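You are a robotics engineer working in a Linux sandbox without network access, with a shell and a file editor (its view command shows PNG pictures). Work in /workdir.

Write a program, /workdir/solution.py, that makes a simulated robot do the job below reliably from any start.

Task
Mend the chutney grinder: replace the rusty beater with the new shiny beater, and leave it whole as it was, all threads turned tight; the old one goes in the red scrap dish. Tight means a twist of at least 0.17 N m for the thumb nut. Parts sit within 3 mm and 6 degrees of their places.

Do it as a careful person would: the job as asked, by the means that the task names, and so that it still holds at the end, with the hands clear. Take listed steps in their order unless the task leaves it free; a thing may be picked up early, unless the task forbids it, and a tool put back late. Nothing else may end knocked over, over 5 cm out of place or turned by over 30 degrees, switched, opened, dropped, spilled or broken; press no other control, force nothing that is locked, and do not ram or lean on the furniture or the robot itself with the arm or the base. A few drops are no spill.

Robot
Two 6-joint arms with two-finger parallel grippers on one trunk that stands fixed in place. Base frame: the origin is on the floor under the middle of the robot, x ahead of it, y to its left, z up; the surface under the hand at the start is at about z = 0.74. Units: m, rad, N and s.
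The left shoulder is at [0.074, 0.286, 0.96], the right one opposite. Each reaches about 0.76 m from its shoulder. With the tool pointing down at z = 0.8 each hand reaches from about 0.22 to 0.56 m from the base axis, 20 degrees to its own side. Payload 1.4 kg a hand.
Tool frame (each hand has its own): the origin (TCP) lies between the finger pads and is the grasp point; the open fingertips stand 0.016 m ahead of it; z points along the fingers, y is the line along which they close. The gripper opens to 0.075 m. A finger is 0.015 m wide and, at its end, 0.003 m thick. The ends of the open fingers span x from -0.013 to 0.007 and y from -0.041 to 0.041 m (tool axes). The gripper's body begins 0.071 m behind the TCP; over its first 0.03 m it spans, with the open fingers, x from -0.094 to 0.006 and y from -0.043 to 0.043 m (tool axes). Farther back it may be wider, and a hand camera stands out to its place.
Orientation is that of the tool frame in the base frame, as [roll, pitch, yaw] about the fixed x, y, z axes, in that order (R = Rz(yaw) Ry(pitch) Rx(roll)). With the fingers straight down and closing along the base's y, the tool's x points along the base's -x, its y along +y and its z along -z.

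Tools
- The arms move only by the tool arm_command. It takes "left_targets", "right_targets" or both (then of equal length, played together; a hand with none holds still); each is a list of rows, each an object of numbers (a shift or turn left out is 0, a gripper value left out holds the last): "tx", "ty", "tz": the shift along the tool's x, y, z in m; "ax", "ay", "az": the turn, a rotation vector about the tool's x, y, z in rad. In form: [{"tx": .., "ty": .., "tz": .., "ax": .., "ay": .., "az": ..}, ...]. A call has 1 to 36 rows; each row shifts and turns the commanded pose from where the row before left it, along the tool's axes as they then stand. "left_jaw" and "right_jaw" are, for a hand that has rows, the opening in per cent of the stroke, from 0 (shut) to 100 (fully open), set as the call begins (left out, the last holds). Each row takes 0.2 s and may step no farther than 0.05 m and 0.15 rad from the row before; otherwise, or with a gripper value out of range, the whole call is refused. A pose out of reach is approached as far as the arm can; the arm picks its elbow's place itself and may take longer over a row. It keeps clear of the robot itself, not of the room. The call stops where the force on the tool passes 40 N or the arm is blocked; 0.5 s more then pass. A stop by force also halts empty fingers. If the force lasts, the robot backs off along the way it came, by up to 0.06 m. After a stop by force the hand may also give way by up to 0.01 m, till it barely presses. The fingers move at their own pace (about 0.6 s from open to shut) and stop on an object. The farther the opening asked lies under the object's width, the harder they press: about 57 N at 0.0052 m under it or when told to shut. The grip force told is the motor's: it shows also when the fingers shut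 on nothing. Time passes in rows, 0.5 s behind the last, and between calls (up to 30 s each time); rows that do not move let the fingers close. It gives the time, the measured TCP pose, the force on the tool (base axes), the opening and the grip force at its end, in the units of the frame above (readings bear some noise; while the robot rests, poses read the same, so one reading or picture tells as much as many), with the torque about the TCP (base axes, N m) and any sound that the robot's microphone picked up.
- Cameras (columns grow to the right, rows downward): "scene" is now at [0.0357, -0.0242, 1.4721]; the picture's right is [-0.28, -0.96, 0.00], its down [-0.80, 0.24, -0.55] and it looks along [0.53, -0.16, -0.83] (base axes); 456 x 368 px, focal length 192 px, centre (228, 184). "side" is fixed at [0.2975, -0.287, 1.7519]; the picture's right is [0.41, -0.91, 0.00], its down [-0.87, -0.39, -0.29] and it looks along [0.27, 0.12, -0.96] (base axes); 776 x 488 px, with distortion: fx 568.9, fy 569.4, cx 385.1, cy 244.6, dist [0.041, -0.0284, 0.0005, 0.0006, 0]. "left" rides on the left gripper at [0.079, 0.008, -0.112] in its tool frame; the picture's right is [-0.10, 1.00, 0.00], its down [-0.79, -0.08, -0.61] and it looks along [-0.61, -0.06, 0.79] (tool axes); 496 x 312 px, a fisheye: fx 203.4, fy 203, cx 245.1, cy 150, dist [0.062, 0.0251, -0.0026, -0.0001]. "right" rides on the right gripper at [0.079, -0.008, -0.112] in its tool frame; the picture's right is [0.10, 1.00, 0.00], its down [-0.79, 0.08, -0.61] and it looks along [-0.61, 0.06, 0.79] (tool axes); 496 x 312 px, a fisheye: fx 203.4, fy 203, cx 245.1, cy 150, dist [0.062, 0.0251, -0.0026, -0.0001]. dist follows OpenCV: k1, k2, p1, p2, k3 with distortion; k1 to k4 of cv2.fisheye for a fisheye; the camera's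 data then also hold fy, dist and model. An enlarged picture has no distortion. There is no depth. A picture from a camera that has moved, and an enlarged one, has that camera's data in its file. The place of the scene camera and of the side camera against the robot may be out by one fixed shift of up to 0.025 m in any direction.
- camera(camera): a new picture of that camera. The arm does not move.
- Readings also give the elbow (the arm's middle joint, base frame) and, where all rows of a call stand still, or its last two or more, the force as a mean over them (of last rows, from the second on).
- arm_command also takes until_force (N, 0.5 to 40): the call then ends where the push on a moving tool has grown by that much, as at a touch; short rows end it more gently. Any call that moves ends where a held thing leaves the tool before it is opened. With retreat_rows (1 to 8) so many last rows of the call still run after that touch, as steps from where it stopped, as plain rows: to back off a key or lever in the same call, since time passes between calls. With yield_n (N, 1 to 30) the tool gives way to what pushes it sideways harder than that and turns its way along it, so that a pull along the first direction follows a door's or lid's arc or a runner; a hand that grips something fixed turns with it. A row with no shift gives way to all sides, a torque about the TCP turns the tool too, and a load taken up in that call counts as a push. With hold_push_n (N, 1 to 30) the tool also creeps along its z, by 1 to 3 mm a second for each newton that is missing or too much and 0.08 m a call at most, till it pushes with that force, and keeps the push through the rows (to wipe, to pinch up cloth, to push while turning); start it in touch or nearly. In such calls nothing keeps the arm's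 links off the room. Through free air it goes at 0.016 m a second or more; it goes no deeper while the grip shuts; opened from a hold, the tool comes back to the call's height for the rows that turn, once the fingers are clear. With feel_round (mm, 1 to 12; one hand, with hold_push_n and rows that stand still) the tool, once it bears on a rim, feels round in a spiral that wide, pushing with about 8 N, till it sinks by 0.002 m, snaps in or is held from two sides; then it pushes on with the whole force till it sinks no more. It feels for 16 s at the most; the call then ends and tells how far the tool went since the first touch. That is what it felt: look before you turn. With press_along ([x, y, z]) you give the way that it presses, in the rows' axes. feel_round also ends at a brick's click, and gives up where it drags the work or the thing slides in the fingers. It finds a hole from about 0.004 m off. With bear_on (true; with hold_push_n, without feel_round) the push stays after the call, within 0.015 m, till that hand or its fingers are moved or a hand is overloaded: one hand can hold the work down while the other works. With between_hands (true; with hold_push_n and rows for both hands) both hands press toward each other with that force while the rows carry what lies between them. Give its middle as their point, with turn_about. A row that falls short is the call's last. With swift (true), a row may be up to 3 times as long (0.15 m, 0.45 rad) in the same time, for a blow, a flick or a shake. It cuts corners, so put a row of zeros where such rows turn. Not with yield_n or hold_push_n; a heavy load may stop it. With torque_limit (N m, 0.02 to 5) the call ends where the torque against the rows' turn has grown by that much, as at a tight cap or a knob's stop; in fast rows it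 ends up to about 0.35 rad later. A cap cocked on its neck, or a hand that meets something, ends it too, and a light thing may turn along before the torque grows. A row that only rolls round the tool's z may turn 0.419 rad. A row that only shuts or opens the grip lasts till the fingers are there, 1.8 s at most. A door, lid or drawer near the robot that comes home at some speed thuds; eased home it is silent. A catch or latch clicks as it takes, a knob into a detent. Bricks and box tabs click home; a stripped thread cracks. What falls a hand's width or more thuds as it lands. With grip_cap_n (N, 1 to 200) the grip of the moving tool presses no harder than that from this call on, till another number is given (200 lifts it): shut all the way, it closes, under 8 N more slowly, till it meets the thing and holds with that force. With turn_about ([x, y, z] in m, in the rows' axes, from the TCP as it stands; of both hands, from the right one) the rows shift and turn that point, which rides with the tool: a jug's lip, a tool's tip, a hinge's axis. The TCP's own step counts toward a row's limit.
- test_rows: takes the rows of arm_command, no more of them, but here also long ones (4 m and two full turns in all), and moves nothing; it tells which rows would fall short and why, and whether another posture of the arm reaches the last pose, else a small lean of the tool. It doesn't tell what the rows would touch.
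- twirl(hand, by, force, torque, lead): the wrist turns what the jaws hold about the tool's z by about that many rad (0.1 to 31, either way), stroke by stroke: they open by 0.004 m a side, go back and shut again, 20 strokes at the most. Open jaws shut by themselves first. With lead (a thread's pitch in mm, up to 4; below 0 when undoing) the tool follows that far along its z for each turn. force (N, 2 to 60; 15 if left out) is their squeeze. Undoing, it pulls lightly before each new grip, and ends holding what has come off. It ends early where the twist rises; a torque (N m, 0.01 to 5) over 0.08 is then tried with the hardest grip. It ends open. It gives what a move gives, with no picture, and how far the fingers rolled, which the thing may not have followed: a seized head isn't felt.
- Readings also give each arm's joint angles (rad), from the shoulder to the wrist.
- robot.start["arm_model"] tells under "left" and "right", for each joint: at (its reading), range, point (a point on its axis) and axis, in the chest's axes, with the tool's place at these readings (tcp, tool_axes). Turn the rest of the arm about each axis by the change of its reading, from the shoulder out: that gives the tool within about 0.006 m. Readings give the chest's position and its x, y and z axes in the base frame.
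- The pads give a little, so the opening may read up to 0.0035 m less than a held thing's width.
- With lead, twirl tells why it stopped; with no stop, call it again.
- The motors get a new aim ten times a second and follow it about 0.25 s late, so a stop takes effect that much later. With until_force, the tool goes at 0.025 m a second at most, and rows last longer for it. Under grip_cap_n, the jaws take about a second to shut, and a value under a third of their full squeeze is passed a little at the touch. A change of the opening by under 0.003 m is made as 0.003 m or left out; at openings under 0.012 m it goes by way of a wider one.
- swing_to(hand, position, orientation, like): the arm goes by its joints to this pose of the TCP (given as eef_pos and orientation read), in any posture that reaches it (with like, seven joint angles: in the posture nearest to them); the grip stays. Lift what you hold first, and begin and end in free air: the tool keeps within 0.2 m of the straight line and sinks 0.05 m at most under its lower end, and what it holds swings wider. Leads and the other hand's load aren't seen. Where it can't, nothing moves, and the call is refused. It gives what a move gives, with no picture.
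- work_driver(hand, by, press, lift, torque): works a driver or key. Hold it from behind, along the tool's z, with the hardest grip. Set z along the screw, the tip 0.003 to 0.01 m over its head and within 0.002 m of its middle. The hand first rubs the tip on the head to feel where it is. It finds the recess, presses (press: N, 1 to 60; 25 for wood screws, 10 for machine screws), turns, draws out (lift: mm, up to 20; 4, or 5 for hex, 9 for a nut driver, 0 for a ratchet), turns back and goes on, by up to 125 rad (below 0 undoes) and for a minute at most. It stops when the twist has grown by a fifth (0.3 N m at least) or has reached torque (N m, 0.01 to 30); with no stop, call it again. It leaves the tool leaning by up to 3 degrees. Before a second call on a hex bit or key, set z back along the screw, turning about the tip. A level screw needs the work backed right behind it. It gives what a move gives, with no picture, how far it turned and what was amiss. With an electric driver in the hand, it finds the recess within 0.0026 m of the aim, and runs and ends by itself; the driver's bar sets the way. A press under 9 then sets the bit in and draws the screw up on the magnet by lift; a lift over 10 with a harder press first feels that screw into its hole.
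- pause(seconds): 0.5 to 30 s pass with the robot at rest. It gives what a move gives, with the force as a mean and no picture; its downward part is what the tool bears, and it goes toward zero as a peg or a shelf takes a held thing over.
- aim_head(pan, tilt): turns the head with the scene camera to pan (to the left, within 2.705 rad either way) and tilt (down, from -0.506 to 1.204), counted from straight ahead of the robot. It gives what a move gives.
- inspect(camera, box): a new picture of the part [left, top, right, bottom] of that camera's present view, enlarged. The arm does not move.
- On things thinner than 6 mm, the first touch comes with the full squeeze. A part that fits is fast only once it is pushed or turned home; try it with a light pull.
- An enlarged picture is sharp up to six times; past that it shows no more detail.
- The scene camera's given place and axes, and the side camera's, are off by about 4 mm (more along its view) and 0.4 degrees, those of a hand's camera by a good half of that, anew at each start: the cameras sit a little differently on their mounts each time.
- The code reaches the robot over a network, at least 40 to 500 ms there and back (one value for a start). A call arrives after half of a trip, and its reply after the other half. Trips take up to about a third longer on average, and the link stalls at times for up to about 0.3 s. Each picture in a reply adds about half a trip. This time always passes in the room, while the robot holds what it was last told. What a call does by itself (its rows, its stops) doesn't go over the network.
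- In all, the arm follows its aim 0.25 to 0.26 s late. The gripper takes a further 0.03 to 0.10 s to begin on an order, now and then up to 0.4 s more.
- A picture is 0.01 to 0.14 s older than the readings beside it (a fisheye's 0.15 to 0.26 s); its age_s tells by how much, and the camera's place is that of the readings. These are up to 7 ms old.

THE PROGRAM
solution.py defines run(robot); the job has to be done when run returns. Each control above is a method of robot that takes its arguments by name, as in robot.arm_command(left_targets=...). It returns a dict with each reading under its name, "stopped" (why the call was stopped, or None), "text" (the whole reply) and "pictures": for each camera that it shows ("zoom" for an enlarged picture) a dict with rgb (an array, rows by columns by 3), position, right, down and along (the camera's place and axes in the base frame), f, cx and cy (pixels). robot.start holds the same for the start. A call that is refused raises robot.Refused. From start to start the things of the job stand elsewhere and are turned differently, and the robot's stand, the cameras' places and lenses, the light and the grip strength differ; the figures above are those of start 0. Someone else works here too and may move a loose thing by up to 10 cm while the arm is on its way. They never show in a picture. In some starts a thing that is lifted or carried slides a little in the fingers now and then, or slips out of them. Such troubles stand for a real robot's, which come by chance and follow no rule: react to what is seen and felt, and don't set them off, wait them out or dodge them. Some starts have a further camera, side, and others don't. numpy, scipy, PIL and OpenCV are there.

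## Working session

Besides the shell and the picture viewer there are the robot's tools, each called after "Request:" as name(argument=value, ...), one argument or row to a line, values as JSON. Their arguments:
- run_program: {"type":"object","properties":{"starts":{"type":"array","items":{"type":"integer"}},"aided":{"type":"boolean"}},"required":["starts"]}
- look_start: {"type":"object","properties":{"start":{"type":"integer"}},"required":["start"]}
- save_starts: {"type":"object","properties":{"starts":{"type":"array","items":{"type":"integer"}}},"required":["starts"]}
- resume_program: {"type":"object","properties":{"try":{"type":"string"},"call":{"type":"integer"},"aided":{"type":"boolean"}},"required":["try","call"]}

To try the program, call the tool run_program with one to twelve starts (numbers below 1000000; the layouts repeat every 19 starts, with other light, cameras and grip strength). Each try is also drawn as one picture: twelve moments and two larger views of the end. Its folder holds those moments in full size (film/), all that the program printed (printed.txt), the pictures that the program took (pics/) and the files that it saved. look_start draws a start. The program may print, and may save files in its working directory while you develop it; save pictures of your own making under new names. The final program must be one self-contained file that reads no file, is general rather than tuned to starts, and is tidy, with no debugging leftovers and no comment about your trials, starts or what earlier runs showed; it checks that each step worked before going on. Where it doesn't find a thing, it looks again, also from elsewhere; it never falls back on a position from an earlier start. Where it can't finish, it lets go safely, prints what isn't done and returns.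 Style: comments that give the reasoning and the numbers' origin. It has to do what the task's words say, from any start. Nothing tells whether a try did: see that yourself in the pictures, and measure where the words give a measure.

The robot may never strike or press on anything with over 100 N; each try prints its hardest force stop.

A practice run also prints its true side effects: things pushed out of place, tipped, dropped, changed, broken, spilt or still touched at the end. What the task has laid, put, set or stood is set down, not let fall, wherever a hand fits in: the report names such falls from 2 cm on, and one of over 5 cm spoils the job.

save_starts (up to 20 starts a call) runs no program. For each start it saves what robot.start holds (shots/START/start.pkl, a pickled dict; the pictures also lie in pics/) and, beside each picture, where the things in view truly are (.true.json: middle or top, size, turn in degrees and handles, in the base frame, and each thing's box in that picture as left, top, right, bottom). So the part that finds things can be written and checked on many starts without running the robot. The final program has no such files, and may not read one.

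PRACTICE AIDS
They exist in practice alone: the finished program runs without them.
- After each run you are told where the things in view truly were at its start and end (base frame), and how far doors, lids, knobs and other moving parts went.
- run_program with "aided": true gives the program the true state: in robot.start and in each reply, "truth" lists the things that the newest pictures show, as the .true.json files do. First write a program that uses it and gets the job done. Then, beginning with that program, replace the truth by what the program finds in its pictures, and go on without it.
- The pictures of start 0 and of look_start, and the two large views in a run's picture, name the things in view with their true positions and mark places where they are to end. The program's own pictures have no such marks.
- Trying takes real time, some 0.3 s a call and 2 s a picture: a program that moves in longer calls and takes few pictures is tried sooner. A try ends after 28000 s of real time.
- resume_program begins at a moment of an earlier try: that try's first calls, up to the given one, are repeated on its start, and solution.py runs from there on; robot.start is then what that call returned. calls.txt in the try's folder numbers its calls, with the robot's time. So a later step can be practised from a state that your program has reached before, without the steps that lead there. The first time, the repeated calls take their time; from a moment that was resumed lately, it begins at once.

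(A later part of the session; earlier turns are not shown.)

```bash
cd /workdir && cat src/p6_bench.py
```

```text
# ---------------------------------------------------------------- the bench

def posts_at(points, radius, height):
    return [(x, y, radius, height) for x, y, _ in points]


class Thing:
    """A thing's edges, its bulk as upright posts (x, y, radius, height), and where it was last known."""

    def __init__(self, name, shape, posts):
        self.name, self.at, self.lost, self.in_jar = name, None, False, False
        self.tumbled = False        # it has fallen, and lies askew or loose in the jar
        self.reshape(shape, posts)

    def reshape(self, shape, posts):
        self.shape, self.posts = shape, np.array(posts, float)
        self.radius = (np.hypot(self.posts[:, 0], self.posts[:, 1]) + self.posts[:, 2]).max()
        self.height = self.posts[:, 3].max()

    @property
    def middle(self):
        return self.at.p + self.at.R[:, 2] * self.height / 2

    def placed_posts(self):
        if self.lost:       # it may be anywhere round there
            return np.array([[*self.at.p[:2], self.radius + 0.1, self.at.p[2] + self.height]])
        feet = self.at.p + self.posts[:, :2] @ rot_z(self.at.yaw)[:, :2].T
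        return np.c_[feet[:, :2], self.posts[:, 2], feet[:, 2] + self.posts[:, 3]]


class Part(Thing):
    """A thing that gets picked up. The jaws read `width` on it, with the fingertips `grip` over its foot.

    Deep in the jar the hand must `lean`, or its fingers' flare meets the rim.
    """

    def __init__(self, name, shape, posts, width, grip, lean=0.0, on_stud=None):
        super().__init__(name, shape, posts)
        self.width, self.grip, self.lean = width, grip, lean
        self.loose_shape, self.stud_shape = shape, on_stud or shape
        self.outline = np.r_[shape.points[::4], circle(posts[0][2], 12)]

    def put(self, p, R, in_jar=False):
        self.at, self.in_jar = Sighting(p, R), in_jar
        self.shape = self.stud_shape if in_jar else self.loose_shape

    def holds(self, azimuth):
        """Ways to take hold: a cost, the point between the fingertips, the hand's yaw, the width there."""
        return [(0.0, self.at.p + self.grip * UP, azimuth + roll, self.width) for roll in np.arange(-8, 9) * 0.2]

    def tumbled_holds(self):
        """In the part's own axes: a point on the axis, the line along which the fingers close, the width there."""
        return ([(self.height / 2, across, self.width) for across in circle(1, 42)]
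                + [(self.height / 2, side * UP, self.height - 0.001) for side in (1, -1)])


class Lid(Part):
    def holds(self, azimuth):
        return [(0.0, self.at.p + self.grip * UP, self.at.yaw + flip, self.width) for flip in (0, np.pi)]


class Beater(Part):
    def __init__(self, name):
        blades = [(r * x, r * y, 0) for r in (0.014, 0.022, 0.030) for x, y, _ in circle(1, 4)]
        super().__init__(name, BEATER, [(0, 0, 0.009, BEATER_HEIGHT)] + posts_at(blades, 0.005, 0.0095),
                         0.0169, 0.011, 0.38, BEATER_ON_STUD)

    def holds(self, azimuth):
        """Over the low blades the fingers get 3.5 mm more of the hub. A blade is for a hub out of reach."""
        p, yaw = self.at.p, self.at.yaw
        holds = [(0.0, p + 0.0075 * UP, yaw + side * np.pi / 2, self.width) for side in (1, -1)]
        holds += [(0.25, *hold[1:]) for hold in super().holds(azimuth)]
        for quarter in range(4):
            point = p - 0.026 * heading(yaw + quarter * np.pi / 2) + (0.0015, 0.004)[quarter % 2] * UP
            holds += [(0.6 + 0.2 * abs(off), point, yaw + quarter * np.pi / 2 + off, 0.0075)
                      for off in np.arange(-3, 4) * 0.2]
        return holds

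    def tumbled_holds(self):
        """By the hub, from either end, so that the fingertips stop short of the blades."""
        return [(z, side * heading(yaw + off), self.width) for z, yaw in ((0.012, 0), (0.016, np.pi / 2), (0.001, np.pi / 2))
                for side in (1, -1) for off in np.arange(-2, 3) * 0.2]


LID_POSTS = [(0, 0, 0.056, 0.012), (0, 0, 0.063, 0.012), (0.081, 0, 0.018, 0.012), (0, 0, 0.02, 0.04)]
HANDLE_POSTS = [(r, 0, 0.015, 0.115) for r in (0.072, 0.087, 0.102)]
CLOSED_JAR_POSTS = [(0, 0, 0.070, 0.02), (0, 0, 0.063, 0.116), (0, 0, 0.02, 0.144)] + HANDLE_POSTS
OPEN_JAR_POSTS = [(0, 0, 0.070, 0.02)] + posts_at(circle(0.0565, 60), 0.003, 0.111) + HANDLE_POSTS


class Bench:
    """The things of the job, as far as they have been found."""

    def __init__(self):
        self.jar = Thing("jar", CLOSED_JAR, CLOSED_JAR_POSTS)
        self.tray = Thing("tray", TRAY, posts_at(TRAY.points[::2], 0.005, 0.016))
        self.dish = Thing("scrap dish", DISH, posts_at(DISH.points[::2], 0.004, 0.022))
        self.stud = Thing("stud", STUD, [(0, 0, 0.01, STUD_HEIGHT)])
        self.stud.in_jar = True
        self.lid = Lid("lid", LID, LID_POSTS, 0.0133, 0.0235, 0.0, LID_ON_JAR)
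        self.nut = Part("thumb nut", NUT, [(0, 0, 0.012, NUT_HEIGHT)], 0.0228, 0.003)
        self.collar = Part("collar", COLLAR, [(0, 0, 0.01, COLLAR_HEIGHT)], 0.0186, 0.0015, 0.3, COLLAR_ON_STUD)
        self.old, self.new = Beater("rusty beater"), Beater("shiny beater")
        self.parts = [self.lid, self.nut, self.collar, self.old, self.new]
        self.holder = None          # the other hand, as a Thing, while it holds the jar's handle
        self.limit = -np.inf        # the hands keep left of this y: the bench ends at the tray's far side

    def centre_jar_on(self, p):
        """The held jar gives way by some millimetres as it is worked on; all that is in it tells by how much."""
        for thing in [self.jar, self.stud] + [part for part in self.parts if part.in_jar]:
            thing.at.p[:2] = p[:2]

    def lies_in(self, vessel, p, margin=0.005):
        """Whether a point is that far inside the rim of the tray or the dish."""
        half = np.abs(vessel.shape.points[:, :2]).max(0) - margin
        return bool(vessel.at) and np.all(np.abs((p - vessel.at.p) @ vessel.at.R)[:2] < half)

    def level(self, p):
        """The height of what a thing lying at p rests on. Far out, the arm's frame is off by some millimetres."""
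        return next((vessel.at.p[2] + FLOOR for vessel in (self.tray, self.dish) if self.lies_in(vessel, p)), TABLE_Z)

    def in_bowl(self, p):
        return bool(self.holder) and flat_distance(p, self.stud.at.p) < MOUTH_RADIUS and p[2] > TABLE_Z + 0.03

    @property
    def scrapped(self):
        return self.lies_in(self.dish, self.old.middle, 0.025)

    def patches(self, last):
        """Points 0.1 m apart, outward from this one, as far as the bench goes and the other arm leaves room."""
        low = (self.tray.at.p[0] - 0.13, self.limit)
        high = (0.85, self.jar.at.p[1] + 0.12 if self.holder else 0.25)
        points = [last + (x, y, 0) for x, y in product(np.arange(-6, 7) * 0.1, repeat=2)]
        return sorted((p for p in points if np.all((low < p[:2]) & (p[:2] < high))), key=lambda p: flat_distance(p, last))

    def lying_besides(self, thing):
        """The other parts that are known to lie loose somewhere."""
        return [part for part in self.parts if part.at and part is not thing and not part.in_jar]

    def posts(self, ignoring=()):
        things = [self.jar, self.tray, self.dish, self.holder] + self.lying_besides(None)
        things += [self.lid] * (self.lid.in_jar and self.jar.shape is OPEN_JAR)
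        if any(part.tumbled and self.in_bowl(part.middle) for part in self.parts):
            things.append(self.stud)        # at other times the fingers work right at it
        return np.concatenate([np.array([[0, 0, 0, 0.0]])] + [
            thing.placed_posts() for thing in things if thing and thing.at and thing not in ignoring])


def room_between(points, posts):
    """The least distance from points to posts (negative inside one)."""
    aside = np.hypot(points[:, :1] - posts[:, 0], points[:, 1:2] - posts[:, 1]) - posts[:, 2]
    above = points[:, 2:] - posts[:, 3]
    return float(np.where((aside > 0) & (above > 0), np.hypot(aside, above), np.maximum(aside, above)).min())


def finger_points(opening):
    depth = np.linspace(0, 0.07, 11)
    outer = opening / 2 + np.clip(0.52 * depth - 0.0035, 0.003 + 0.2 * depth, 0.027)
    return np.concatenate([np.c_[x + 0 * depth, s * outer, 0.0145 - depth]
                           for s in (1, -1) for x in (0.006, -0.55 * depth, -0.005 - 1.1 * depth)])


def body_points(opening):
    """The gripper's rail, its motor with the wrist, and the camera on its stalk, in the tool's axes."""
    half = max(0.043, opening / 2 + 0.027)
    rail = [(x, y, z) for x in (-0.094, -0.06, -0.027, 0.006) for y in np.linspace(-half, half, 5) for z in (-0.058, -0.095)]
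    motor = [point + (-0.044, 0, z) for point in circle(0.045, 8) for z in (-0.13, -0.17, -0.21)]
    camera = [(0.079 + x, y, -0.112 + z) for x in (-0.04, -0.011, 0.008) for y in (-0.02, 0.02) for z in (-0.01, 0.008)]
    return np.array(rail + motor + camera)


def grasp_pose(point, yaw, lean):
    """The tool pose with the fingertips' lowest corner level with the point and the pads centred over it."""
    R = down(yaw, lean)
    return at_height(point - R @ (0.007 * lean, 0, 0.0145), point[2] - R[2] @ (0.006, 0, 0.0145)), R


def locate(thing, views, around, within, spread, taken=()):
    """Sightings of an upright thing with its foot near a point but not on one that is taken, the best first."""
    shape, step = thing.shape, 0.7 * thing.shape.spacing
    sheet = Sheet(around - thing.radius - within, around + thing.radius + within, step)
    found = []

    def best_with(starts, reach):
        found.extend(refine(shape, views, start, spread, reach) for start in starts)
        found.sort(key=lambda sighting: -sighting.evidence)
        return found[0]

    guesses = search(shape, views, sheet, around[2], count=40)
    guesses.sort(key=lambda guess: any(flat_distance(guess.p, p) < 0.012 for p in taken))
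    best = best_with(guesses[:3], 3 * step)
    # Rings that lie close together can be taken for each other, which puts the thing a little aside,
    # too near or too far. They also outweigh the edges that tell its turn. So all that is tried again.
    for _ in range(3):
        before = best
        if len(shape.yaws) > 1:
            best = best_with([Sighting(best.p, rot_z(best_yaw(shape, views, best.p)))], step)
        ray = best.p + np.median(shape.points[:, 2]) * UP - views[0].p
        level = best.p + ray / ray[2] * (around[2] - best.p[2])
        shifts = [rise * ray / ray[2] for rise in (-1.5 * spread[2], 0, 1.5 * spread[2])]
        shifts += list(circle(3 * step, 6)) if len(views) == 1 else []
        best = best_with([Sighting(level + shift, rot_z(best.yaw)) for shift in shifts], 1.5 * step)
        if flat_distance(best.p, before.p) < step:
            break
    return found


def locate_tumbled(part, views, around, taken):
    """The best sighting of a part that lies any way up, within 0.06 m of a point of the floor but not on one that is taken."""
    shape, sheet = part.loose_shape, Sheet(around - 0.06, around + 0.06, 0.002)
    # Its size in the pictures changes with its height, so the search goes by layers of 14 mm.
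    layers = [np.array([sheet.points(around[2] + low + rise) for rise in np.arange(7) * 0.002]) for low in (0.004, 0.018, 0.038)]

    def possible(at):
        middle, lowest = at.p + part.height / 2 * at.R[:, 2], at.p[2] + (part.outline @ at.R[2]).min()
        return lowest > around[2] - 0.006 and all(np.linalg.norm(middle - p) > 0.011 for p in taken)

    def best_of(starts, reach):
        found = [refine(shape, views, start, [0.003] * 3 + [0.15] * 3, reach) for start in starts]
        return strongest([Sighting(around, np.eye(3)), *filter(possible, found)])

    best = best_of([start for places in layers for start in search_tumbled(shape, views, places, count=30)], 3 * shape.spacing)
    # A part looks much the same from both ends; a beater does if its pairs of blades change places.
    flipped = Sighting(best.p + part.height * best.R[:, 2], best.R @ rot_x(np.pi) @ rot_z(np.pi / 2))
    return best_of([best, flipped], 2 * shape.spacing)


def measure_hold(shape, view, guess):
    """A held part can slide between the pads: along them, and round the line that they close on."""
    p, R = view.tool
    found = refine(shape, [view], guess, [0.0015] * 3 + [0.03, 0.03, 0.1], 0.003)
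    pads, slid = p + R @ (0, 0, 0.012), []
    for x, z, pitch in product((-0.005, 0, 0.005), (0, 0.005), (-0.25, 0, 0.25)):
        tip = turn(pitch * R[:, 1])
        start = Sighting(pads + tip @ (guess.p - pads) + R @ (x, 0, z), tip @ guess.R)
        slid.append(refine(shape, [view], start, [0.003] * 3 + [0.1] * 3, 0.003))
    slid = strongest(slid)
    slid = strongest([slid, refine(shape, [view], slid, [0.003] * 3 + [0.1] * 3, 0.002)])
    return slid if slid.evidence > 1.05 * found.evidence + 2 else found


# ---------------------------------------------------------------- a hand at the bench

class Slipped(Failed):
    """What the hand held has left it."""

    def __init__(self, part):
        super().__init__(f"the {part.name} slipped out of the fingers")
        self.part = part


Plan = namedtuple("Plan", "cost p R detail")

# The least fit that counts as a sighting: clean edges give 0.6 to 0.9, clutter gives about 0.3. A part
# known to be on the stud may do with less, as the jar's wall hides and shades some of it.
SURE, LIKELY = 0.45, 0.35
TIGHT = 0.010       # the jaws' play round a part where room is short; elsewhere it is 0.016 m


class Hand(Arm):
    """An arm that knows what stands on the bench and what it holds."""

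    def __init__(self, robot, hand, bench):
        super().__init__(robot, hand)
        self.bench, self.held, self.parked = bench, None, np.array([0.27, 0.31 * self.side, 1.0])
        self.hold, self.hold_width = None, 0.0      # the held part's pose in the tool's axes; the jaws' reading

    def _send(self, rows, jaw=None, **options):
        done = super()._send(rows, jaw, **options)
        if self.held and self.width < 0.5 * self.hold_width:
            part, p = self.held, self.held_at().p
            self.held = None
            part.put(at_height(p, self.bench.level(p)), np.eye(3))
            raise Slipped(part)
        return done

    def held_at(self, pose=None):
        p, R = pose or self.pose()
        return Sighting(p + R @ self.hold.p, R @ self.hold.R)

    def pose_for(self, p, R):
        """The tool pose that brings the held part to this pose."""
        R = R @ self.hold.R.T
        return p - R @ self.hold.p, R

    def laying(self, spot, R):
        """A plan to lay the held part at the spot with the hand turned so, at a cost for its tilt and for a fall."""
        part, fingers = self.held, (finger_points(self.width) @ R[2]).min()
        at = self.held_at((np.zeros(3), R))
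        lowest = at.p[2] + (part.outline @ at.R[2]).min()
        p = at_height(spot - at.p - part.height / 2 * at.R[:, 2], spot[2] - min(lowest, fingers))
        return Plan(2 * at.tilt + 100 * max(lowest - fingers, 0), p, R, None)
< truncated lines 293-325 >
...and room - plan.cost > best_worth:
                room = min(room, (self.clearance([(plan.p, plan.R)], opening, ignoring, True) - least) / 0.012)
                if room > 0 and room - plan.cost > best_worth:
                    best, best_worth = plan, room - plan.cost
            if 1 - plan.cost <= best_worth:
                break
        return best

    def drawn_in(self, p, R, margin):
        """The pose, moved toward the shoulder as far as it takes to leave the joints this margin."""
        for pull in np.arange(0, 0.1, 0.002):
            nearer = p - pull * heading(self.azimuth(p))
            if self.margin(nearer, R) > margin - 1e-6:
                return nearer, R
        return p, R

    def above(self, p, R, rise):
        return self.drawn_in(p + rise * UP, R, min(0.1, self.margin(p, R)))

    def way_to(self, p, R, opening):
        """Up, across and down, no higher than it takes to pass everything by 2 cm."""
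        start, ways = (self.p, self.R), []
        if flat_distance(self.p, p) < 0.01 and np.linalg.norm(turn_of(self.R.T @ R)) < 0.1:
            return self.line(start, (p, R))
        for z in np.arange(min(self.p[2], p[2]), 1.05, 0.015):
            first, last = self.above(*start, max(z - self.p[2], 0)), self.above(p, R, max(z - p[2], 0))
            margin = min(0.1, self.margin(*first), self.margin(*last))
            across = [self.drawn_in(*pose, margin) for pose in self.line(first, last, 0.03, 0.13)]
            if min(self.margin(*pose) for pose in across) > -0.02:
                room = self.clearance([first] + across, opening)
                ways.append((room, self.line(start, first) + [first] + across + [last] + self.line(last, (p, R))))
                if room > 0.02:
                    break
        most = max([room for room, _ in ways], default=0)
        if most < 0.001:
            raise Failed(f"the {self.hand} hand has no clear way to {np.round(p, 2)}")
        return next(way for room, way in ways if room > min(most, 0.02) - 0.002)

    def travel(self, p, R, opening=None):
        for _ in range(3):
            self.unsure = True
            if self.follow(self.way_to(p, R, max(self.width, opening or 0)), rest=1, jaw=opening):
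                return
        raise Failed(f"the {self.hand} arm is blocked on its way to {np.round(p, 2)}")

    def rise(self, height, step=0.02, **options):
        return self.move(*self.above(self.p, self.R, height), step=step, **options)

    def park(self):
        if np.linalg.norm(self.p - self.parked) > 0.02:
            self.travel(self.parked, down(0.0))

    # ------------------------------------------------------------ looking at things

    def sight(self, thing, within=0.015, around=None):
        """Looks whether the thing is about where it is thought to be; if so, notes where exactly."""
        around = thing.at.p if around is None else around
        view = self.look(around + thing.height / 2 * UP, thing.radius + within)
        # A large thing shows its distance well; a small one is better placed by what it lies on.
        spread = [0.004, 0.004, 0.003 if thing.radius > 0.05 else 0.0015, 0.004, 0.004, 0.1]
        # The two beaters look alike, and their hubs like the collar.
        taken = [part.at.p for part in self.bench.lying_besides(thing) if part is not self.held and thing.radius < 0.05]
        sightings = locate(thing, [view], around, within, spread, taken)
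        found = sightings[0]
        if thing.radius > 0.05 and not thing.lost and flat_distance(found.p, thing.at.p) < 0.02:
            # Few of its edges tell the turn, so a thing that hasn't moved has turned only if that shows clearly.
            kept = refine(thing.shape, [view], Sighting(found.p, rot_z(thing.at.yaw)), spread, 0.006)
            if abs(wrap(found.yaw - kept.yaw)) > 0.3 and kept.evidence > 0.9 * found.evidence:
                dbg("NOTE kept yaw", kept.evidence, found.evidence, kept.yaw, found.yaw)  # DEV
                found = kept
        log_sighting(self, thing, view, [found] + sightings[1:])  # DEV
        if found.fit < (LIKELY if thing.in_jar and not thing.lost else SURE):
            return False
        thing.at, thing.lost = found, False
        if thing.in_jar:
            self.bench.centre_jar_on(thing.at.p)
        return True

    def still_there(self, thing):
        """Whether a large thing's edges, as far as they show from here, are where they were."""
        view = self.look()
        found = refine(thing.shape, [view], thing.at, [0.003] * 3 + [0.004, 0.004, 0.02], 0.005)
        log_sighting(self, thing, view, [found])  # DEV
        return found.fit > SURE and flat_distance(found.p, thing.at.p) < 0.008

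    def overlook(self, target, radius, bearing=0.0, mouth=None):
        """Goes where the camera has a near, steep and open view of a patch, from the bearing if it can."""
        patch, place = target + np.r_[circle(radius, 12), circle(radius / 2, 6)], self.errors.camera_in_tool()[0]
        plans, self.lens.mouth = [], mouth
        for roll, lean, distance, ray in product((0, 0.6, -0.6, 1.2, -1.2), (0, 0.25, 0.5, 0.75), (0.2, 0.26, 0.33),
                                                 ((-0.15, 0, 1), (-0.4, 0, 1), (-0.4, 0.55, 1), (-0.4, -0.55, 1))):
            R = down(self.azimuth(target) + roll, lean)
            ray = R @ ray / np.linalg.norm(ray)
            p = target - distance * ray - R @ place
            if p[2] > TABLE_Z + 0.08 and self.margin(p, R) > 0.05:
                lens = self.lens_at(p, R)
                hidden = 1 - lens.shows(patch, lens.project(patch)).mean()
                plans.append(Plan(hidden + distance / ray[2] ** 2 + 0.2 * abs(roll - bearing), p, R, None))
        plan = self.best_of(plans, self.width)
        if plan:
            self.travel(plan.p, plan.R)
        return plan is not None

    def view(self, thing, within=0.03):
        """Like sight(), but first goes where all of the thing shows."""
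        return self.overlook(thing.middle, thing.radius + 0.01) and self.sight(thing, within)

    def find(self, thing):
        """Looks where the thing was last known, then searches the bench outward from there."""
        patches = self.bench.patches(thing.at.p)
        if thing.in_jar:
            if any(self.overlook(thing.middle, thing.radius, bearing) and self.sight(thing) for bearing in (0, -0.6, 0.6)):
                return
            raise Failed(f"the {thing.name} is not in its place")
        thing.lost = True
        if self.view(thing):
            return
        for patches, bearing in ((patches[:9], 0.0), (patches[:9], -1.2), (patches[9:], 0.0)):
            for p in patches:
                p = at_height(p, self.bench.level(p) if isinstance(thing, Part) else TABLE_Z)
                if self.overlook(p + thing.height / 2 * UP, thing.radius + 0.05, bearing):
                    if self.sight(thing, 0.06, p) and self.view(thing):
                        return
                    thing.lost = True
        raise Failed(f"the {thing.name} is nowhere to be seen")

    def sight_tumbled(self, part, around):
        """Looks from four sides for a part that lies any way up round this point of the bench or of the jar's floor."""
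        bench, shape, views = self.bench, part.loose_shape, []
        mouth = at_height(around, bench.jar.at.p[2] + RIM) if bench.in_bowl(around) else None
        for bearing in (1.2, 0.0, -0.6, -1.2):
            if self.overlook(around + 0.012 * UP, 0.05, bearing, mouth):
                views.append(self.look(around + 0.012 * UP, 0.065))
                views[-1].mouth = mouth
        if not views:
            return False
        found = locate_tumbled(part, views, around, [other.middle for other in bench.parts if other.at and other is not part])
        log_tumbled(self, part, views, around, found)  # DEV
        if found.fit < SURE + 0.05:     # with so many ways to lie, clutter fits better too
            return False
        if part is bench.collar and found.tilt > np.pi / 2:     # its ends are alike
            found = Sighting(found.p + part.height * found.R[:, 2], found.R @ rot_x(np.pi))
        on_stud = bench.in_bowl(found.p) and flat_distance(found.p, bench.stud.at.p) < 0.004 and found.tilt < 0.15
        part.lost, part.tumbled = False, not on_stud and (found.tilt > 0.15 or found.p[2] > bench.level(found.p) + 0.006)
        part.put(found.p, found.R if part.tumbled else rot_z(found.yaw), on_stud)
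        return True

    def find_tumbled(self, part):
        """Searches outward from where the part was last known; what is near the open jar is likely to be in it."""
        bench, last = self.bench, part.at.p
        places = [at_height(p, bench.level(p)) for p in bench.patches(last)[:16]]
        if bench.holder:
            places.insert(int(flat_distance(last, bench.stud.at.p) / 0.07), bench.stud.at.p - FLANGE_HEIGHT * UP)
        part.lost = True
        if not any(self.sight_tumbled(part, around) for around in places[:2] + places):
            raise Failed(f"the {part.name} is nowhere to be seen")

    def check_hold(self):
        """Measures how the held part sits in the fingers, for it may have slid. False if it doesn't show."""
        part, guess = self.held, self.held_at()
        view = self.look(guess.p + guess.R[:, 2] * part.height / 2, part.radius + 0.012)
        view.covers = gripper_solids(self.width)
        found = measure_hold(part.loose_shape, view, guess)
        log_sighting(self, part, view, [found], guess)  # DEV
        if found.fit > SURE:
            p, R = view.tool
            self.hold = Sighting((found.p - p) @ R, R.T @ found.R)
        return found.fit > SURE

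    # ------------------------------------------------------------ taking hold and letting go

    def plan_grasp(self, part, leans, yaws=None, dearest=np.inf):
        azimuth = self.azimuth(part.at.p)
        plans = [Plan(cost + 0.3 * abs(lean - leans[0]), *grasp_pose(point, yaw, lean), (point, width))
                 for cost, point, yaw, width in part.holds(azimuth) for lean in leans
                 if cost <= dearest and (yaws is None or abs(wrap(yaw - np.mean(yaws))) <= np.ptp(yaws) / 2)]
        return self.best_of(plans, part.width + 0.016, [part])

    def plan_tumbled_grasp(self, part):
        """Prefers a hold by which the hand, leaning from -0.55 to 0.9 rad, can turn the part upright."""
        bench, axis, plans = self.bench, part.at.R[:, 2], []
        floor = bench.stud.at.p[2] - FLANGE_HEIGHT if bench.in_bowl(part.middle) else bench.level(part.middle)
        uprights = np.array([down(0, lean)[2] for lean in np.linspace(-0.55, 0.9, 15)])
        for (z, across, width), lean in product(part.tumbled_holds(), np.arange(-6, 10) * 0.1):
            point, across = part.at.p + z * axis, part.at.R @ across
            R = rot_z(np.arctan2(-across[0], across[1])) @ rot_x(np.arcsin(np.clip(across[2], -1, 1))) @ down(0, lean)
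            if abs(across[2]) < 0.55 and (point - part.middle) @ R[:, 2] < 1e-4:
                p = point - R @ (0.001, 0, 0.0105)      # the fingertips go 4 mm past the point
                p[2] = max(p[2], floor + 0.0015 - (finger_points(width + TIGHT) @ R[2]).min())
                askew = np.arccos(np.clip((uprights @ (axis @ R)).max(), -1, 1))
                plans.append(Plan(0.5 * askew + 0.3 * abs(across[2]), p, R, (point, width)))
        # The jar's mouth hardly lets the fingers down to its floor; it gives way where they brush it.
        return self.best_of(plans, part.width + TIGHT, [part], least=-0.003)

    def grasp(self, part, planner):
        """Shuts the fingers on the part, having seen it from just above. False if planner() has no way to."""
        opening = part.width + 0.016
        for _ in range(8):
            plan = planner()
            if plan is None:
                return False
            self.travel(*self.above(plan.p, plan.R, 0.04), opening)
            if not self.sight(part):
                self.find(part)
                continue
            first, plan = plan, planner()
            if plan is None or flat_distance(plan.p, first.p) > 0.008 or np.linalg.norm(turn_of(plan.R.T @ first.R)) > 0.25:
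                continue        # it lies elsewhere than was thought: look again from over the new place
            if self.close_on(part, plan, opening):
                return True
        raise Failed(f"the fingers get no proper hold of the {part.name}")

    def close_on(self, part, plan, opening):
        """Comes down from over the planned hold and shuts; draws back if the jaws don't read the part's width."""
        self.move(*self.above(plan.p, plan.R, 0.015))
        if self.move(plan.p, plan.R, step=0.006, rest=1):
            self.settle(0.0008, tries=3)
            point, width = plan.detail
            if abs(self.grip(0) - width) < 0.002:
                p, R = self.pose()
                centred = part.at.p - R[:, 1] * ((point - p) @ R[:, 1])      # the jaws centre what they close on
                self.held, self.hold_width = part, self.width
                self.hold = Sighting((centred - p) @ R, R.T @ part.at.R)
                return True
            self.grip(opening)
        self.rise(0.04)
        return False

    def let_go(self, in_jar=False):
        part, at = self.held, self.held_at()
        self.held = None
        part.put(at.p if in_jar else at_height(at.p, self.bench.level(at.p)), rot_z(at.yaw), in_jar)
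        self.grip(self.hold_width + 0.016)

    def set_down(self, planner, onto):
        """Lowers the held part onto the place that planner() gives in the tray or dish, lets go and draws back."""
        def hover():
            plan = planner()
            if plan is None:
                raise Failed(f"there is no way to set the {self.held.name} down")
            self.travel(*self.above(plan.p, plan.R, 0.025))
            return plan

        slack = 0.005
        for tries in range(4):
            plan, before = hover(), self.held_at()
            self.check_hold()
            if tries == 0 and not self.still_there(onto):
                self.find(onto)
                continue
            after = self.held_at()
            if np.linalg.norm(after.p - before.p) > 0.002 or np.linalg.norm(turn_of(after.R @ before.R.T)) > 0.06:
                plan = hover()
            self.settle(0.0015, tries=2, upright=False)
            self.move(plan.p - 0.001 * UP, plan.R, step=0.006, rest=1)
            if self.pose()[0][2] < plan.p[2] + slack:
                self.let_go()
                self.rise(0.04)
                return
            self.rise(0.04)     # something lies under it, so a part may have been moved
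            for part in self.bench.lying_besides(self.held):
                self.find(part)
            slack = 0.015       # with all parts placed anew, what it meets can only be the floor
        raise Failed(f"the {self.held.name} doesn't come down on the {onto.name}")
```

```bash
cd /workdir && diff dev/src_ctx9/p4_sight.py src/p4_sight.py; head -20 src/p1_geom.py; cat dev/tum2.py dev/tcases.py
```

```text
46a47,49
>     def cells(self, offsets):
>         return np.rint(offsets[..., :2] / self.step).astype(int)
> 
204a208,221
> def match(edges, offsets, directions):
>     """How well a pattern of edge points (offsets in cells, x and y) lies on the field, with its origin on each cell."""
>     half = np.abs(offsets).max()
>     pattern = np.zeros((2 * half + 1, 2 * half + 1), np.complex64)
>     np.add.at(pattern, tuple(offsets.T[::-1] + half), -(directions @ [1, 1j, 0]) ** 2)
>     return sum(cv2.filter2D(np.ascontiguousarray(part(edges)), -1, np.ascontiguousarray(part(pattern)),
>                             borderType=cv2.BORDER_CONSTANT) for part in (np.real, np.imag))
> 
> 
> def peaks_of(scores, count, size, mode="nearest"):
>     peaks = np.argwhere(scores == ndimage.maximum_filter(scores, size, mode=mode))
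>     return [tuple(peak) for peak in peaks[np.argsort(-scores[tuple(peaks.T)])[:count]]]
> 
> 
209d225
<     half = int(np.hypot(points[:, 0], points[:, 1]).max() / sheet.step) + 1
215,222c231,232
<             cells = np.rint((points[here] @ rot_z(yaw).T)[:, 1::-1] / sheet.step).astype(int) + half
<             pattern = np.zeros((2 * half + 1, 2 * half + 1), np.complex64)
<             np.add.at(pattern, tuple(cells.T), -(tangents[here] @ rot_z(yaw).T @ [1, 1j, 0]) ** 2)
<             for part in (np.real, np.imag):
<                 score += cv2.filter2D(np.ascontiguousarray(part(edges)), -1, np.ascontiguousarray(part(pattern)),
<                                       borderType=cv2.BORDER_CONSTANT)
<     peaks = np.argwhere(scores == ndimage.maximum_filter(scores, (3, 5, 5), mode=("wrap", "nearest", "nearest")))
<     peaks = peaks[np.argsort(-scores[tuple(peaks.T)])[:count]]
---
>             score += match(edges, sheet.cells(points[here] @ rot_z(yaw).T), tangents[here] @ rot_z(yaw).T)
>     peaks = peaks_of(scores, count, (3, 5, 5), ("wrap", "nearest", "nearest"))
223a234,257
> 
> 
> def search_tumbled(shape, views, places, count):
>     """Like search(), for a thing that lies any way up with its middle on one of a block of places.
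> 
>     Turns are tried 15 degrees apart. Each picture is laid flat and matched with the edges as they would show in it.
>     """
>     around, middle = places.mean((0, 1, 2)), shape.points[:, 2].max() / 2 * UP
>     reach = np.ptp(places[..., 0]) / 2 + 0.04
>     sheet = Sheet(around - reach, around + reach, 1.2 * shape.spacing)
>     fields = [sheet.edges([view], around[2]) for view in views]
>     cells = [np.clip(sheet.cells(view.carry(places, around[2]) - around + reach), 0, len(sheet.x) - 2) for view in views]
>     turns = [turn(tilt * axis) @ rot_z(yaw) for tilt in np.linspace(0, np.pi, 13)
>              for axis in circle(1, int(24 * np.sin(tilt)) + 1) for yaw in shape.yaws[::3]]
>     scores, best = np.zeros(places.shape[:3]), np.zeros(places.shape[:3], int)
>     for i, R in enumerate(turns):
>         score = 0
>         for view, field, cell in zip(views, fields, cells):
>             points, tangents = shape.seen_from((view.p - around) @ R + middle)
>             at, ahead = (view.carry(around + (p - middle) @ R.T, around[2]) for p in (points, points + 1e-5 * tangents))
>             directions = (ahead - at) / np.maximum(np.linalg.norm(ahead - at, axis=1, keepdims=True), 1e-5)
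>             score = score + match(field, sheet.cells(at - around), directions)[cell[..., 1], cell[..., 0]]
>         best[score > scores], scores = i, np.maximum(score, scores)
>     return [Sighting(places[peak] - turns[best[peak]] @ middle, turns[best[peak]]) for peak in peaks_of(scores, count, 3)]
from collections import namedtuple
from contextlib import suppress
from itertools import product, takewhile

import cv2
import numpy as np
from scipy import ndimage
from scipy.linalg import block_diag
from scipy.optimize import least_squares
from scipy.spatial.transform import Rotation

UP = np.array([0.0, 0.0, 1.0])
SIDE = {"left": 1, "right": -1}
TABLE_Z = 0.74


class Failed(Exception):
    """A step could not be done; the text says which."""


import os
os.environ['OMP_NUM_THREADS']=os.environ['OPENBLAS_NUM_THREADS']='1'
import sys; sys.path.insert(0,'/workdir/dev')
from drops import *
from lib import *
import time
cv2.setNumThreads(1)
def one(i):
    c=cases()[i]; V=views(c); t0=time.process_time()
    job=lib.load_state(None,'/workdir/runs/%s/state_20.pkl'%c['run'])[2]; hand,bench=job.right,job.bench; hand.held=None
    B=Bench()
    for a in ('nut','collar','old','new','lid','jar','tray','dish','stud','holder'):
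        o=getattr(bench,a); o.tumbled=False
        if a in ('nut','collar','old','new'): o.loose_shape=getattr(B,a).loose_shape; o.outline=getattr(B,a).outline; o.at=None; o.in_jar=False
    part={'thumb nut':bench.nut,'collar':bench.collar,'rusty beater':bench.old}[c['name']]
    stud=c['stud']; bench.stud.at.p[:]=stud; bench.jar.at.p[:2]=stud[:2]
    for o,z in ((bench.old,0),(bench.collar,0.018))[:{'thumb nut':2,'collar':1,'rusty beater':0}[c['name']]]: o.put(stud+z*UP,np.eye(3),True)
    around=stud-FLANGE_HEIGHT*UP if c['inside'] else at_height(c['targets'][-1],0.744)
    it=iter(V); hand.overlook=lambda *a: True; hand.look=lambda *a: next(it)
    lib.log_tumbled=lambda h,p,v,a,f: L.append(f); L=[]
    seen=hand.sight_tumbled(part,around); s=L[0]; t1=time.process_time()
    tj=[v.truth.get('chutney jar') for v in V]; tj=[t for t in tj if t]
    off=at_height(np.array(tj[0]['centre'])-0.023*heading(np.radians(tj[0]['yaw']))-c['stud'],0) if tj else 0
    d=s.p+s.R[:,2]*part.height/2+off-c['true']['centre']
    ok=np.linalg.norm(d)<0.007 and min(abs(np.degrees(s.tilt)-c['true']['tilt']),abs(180-np.degrees(s.tilt)-c['true']['tilt']) if c['name']=='collar' else 99)<15
    txt='%d %s %s %s d=%s tilt %.0f/%d fit %.2f seen %d stud %d tum %d cpu %.0f'%(i,'ok ' if ok else 'BAD',c['name'][-6:],'IN' if c['inside'] else 'out',(d*1000).round(0),np.degrees(s.tilt),c['true']['tilt'],s.fit,seen,part.in_jar,part.tumbled,t1-t0)
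    if seen and part.tumbled:
        plan=hand.plan_tumbled_grasp(part); lib.dbg=lambda *a: L.append(' '.join(map(str,a[1:-1]))); lib.log_plan(hand,part,plan); txt+=' | '+str(L[-1])
        if plan:
            hand.held=part; hand.hold=Sighting((part.at.p-plan.p)@plan.R,plan.R.T@part.at.R); hand.p,hand.R=plan.p,plan.R; hand.reply=dict(hand.reply,right_width=plan.detail[1])
            t2=time.process_time(); q=job.on_tray()
            txt+=' | down '+('none' if q is None else 'tilt %.0f lean %.2f cost %.2f'%(np.degrees(hand.held_at((q.p,q.R)).tilt),np.arctan2(-q.R[2,0],-q.R[2,2]),q.cost))+' cpu %.0f+%.0f'%(t2-t1,time.process_time()-t2)
    return txt
if __name__=='__main__':
    from multiprocessing import Pool
    ids=[int(a) for a in sys.argv[1:]] or range(len(cases()))
    with Pool(2) as P:
        for r in P.imap(one,ids): print(r,flush=True)
import os
os.environ['OMP_NUM_THREADS']=os.environ['OPENBLAS_NUM_THREADS']='1'
import sys; sys.path.insert(0,'/workdir/dev')
import glob,pickle
from lib import *
import lib, drops
cv2.setNumThreads(1)
def allcases():
    out=[]
    for i,c in enumerate(drops.cases()):
        around=c['stud']-FLANGE_HEIGHT*UP if c['inside'] else at_height(c['targets'][-1],0.744)
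        out.append(dict(id='d%d'%i,run=c['run'],name=c['name'],nums=c['nums'],around=around,mouth=at_height(around,0.851) if c['inside'] else None,true=c['true']))
    for f in sorted(glob.glob('/workdir/runs/05[3-9]_start*/views/*.t')):
        D=pickle.load(open(f,'rb')); run=f.split('/')[-3]; D.update(id='%s:%d'%(run.replace('_start','.')[1:],D['nums'][0]),run=run); out.append(D)
    for c in out:
        t=c['true'].get('centre')
        c['there']=t is not None and np.abs(t-c['around'])[:2].max()<0.058 and (c['mouth'] is not None)==(t[2]>0.78)
    return out
def views(c):
    V=[lib.load_view('/workdir/runs/%s/views/%03d.pkl'%(c['run'],n)) for n in c['nums']]
    for v in V: v.mouth=c['mouth']
    return V
def part_of(c):
    B=Bench(); return {'thumb nut':B.nut,'collar':B.collar,'rusty beater':B.old,'shiny beater':B.new}[c['name']]
def from_truth(c):
    V=views(c); part=part_of(c); shape=part.loose_shape; T=np.array(c['true']['centre']); tilt=np.radians(c['true']['tilt'])
    S=[]
    for a in circle(1,int(16*np.sin(tilt))+1):
        for yaw in shape.yaws[::4]:
            R=turn(tilt*a)@rot_z(yaw)
            S.append(refine(shape,V,Sighting(T-R[:,2]*part.height/2,R),[0.004]*3+[0.15]*3,0.005))
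    s=strongest(S); s=refine(shape,V,s,[0.003]*3+[0.1]*3,0.002)
    return s
def one(c):
    s=from_truth(c); part=part_of(c)
    return c['id'],s.p,s.R,'%s %s %s tilt %.0f/%d d=%s fit %.2f ev %.0f'%(c['id'],c['name'],'IN' if c['mouth'] is not None else 'out',np.degrees(s.tilt),c['true']['tilt'],((s.p+s.R[:,2]*part.height/2-c['true']['centre'])*1000).round(0),s.fit,s.evidence)
if __name__=='__main__':
    from multiprocessing import Pool
    C=[c for c in allcases() if c['there'] and ('beater' not in c['name'] or c['id'] in('d13','d37')) and 30<c['true']['tilt']<150]
    out={}
    with Pool(2) as P:
        for r in P.imap(one,C): print(r[3],flush=True); out[r[0]]=r[1:3]
    pickle.dump(out,open('/tmp/tt.pkl','wb'))
    A=allcases(); print(len(A),sum(c['there'] for c in A))
```

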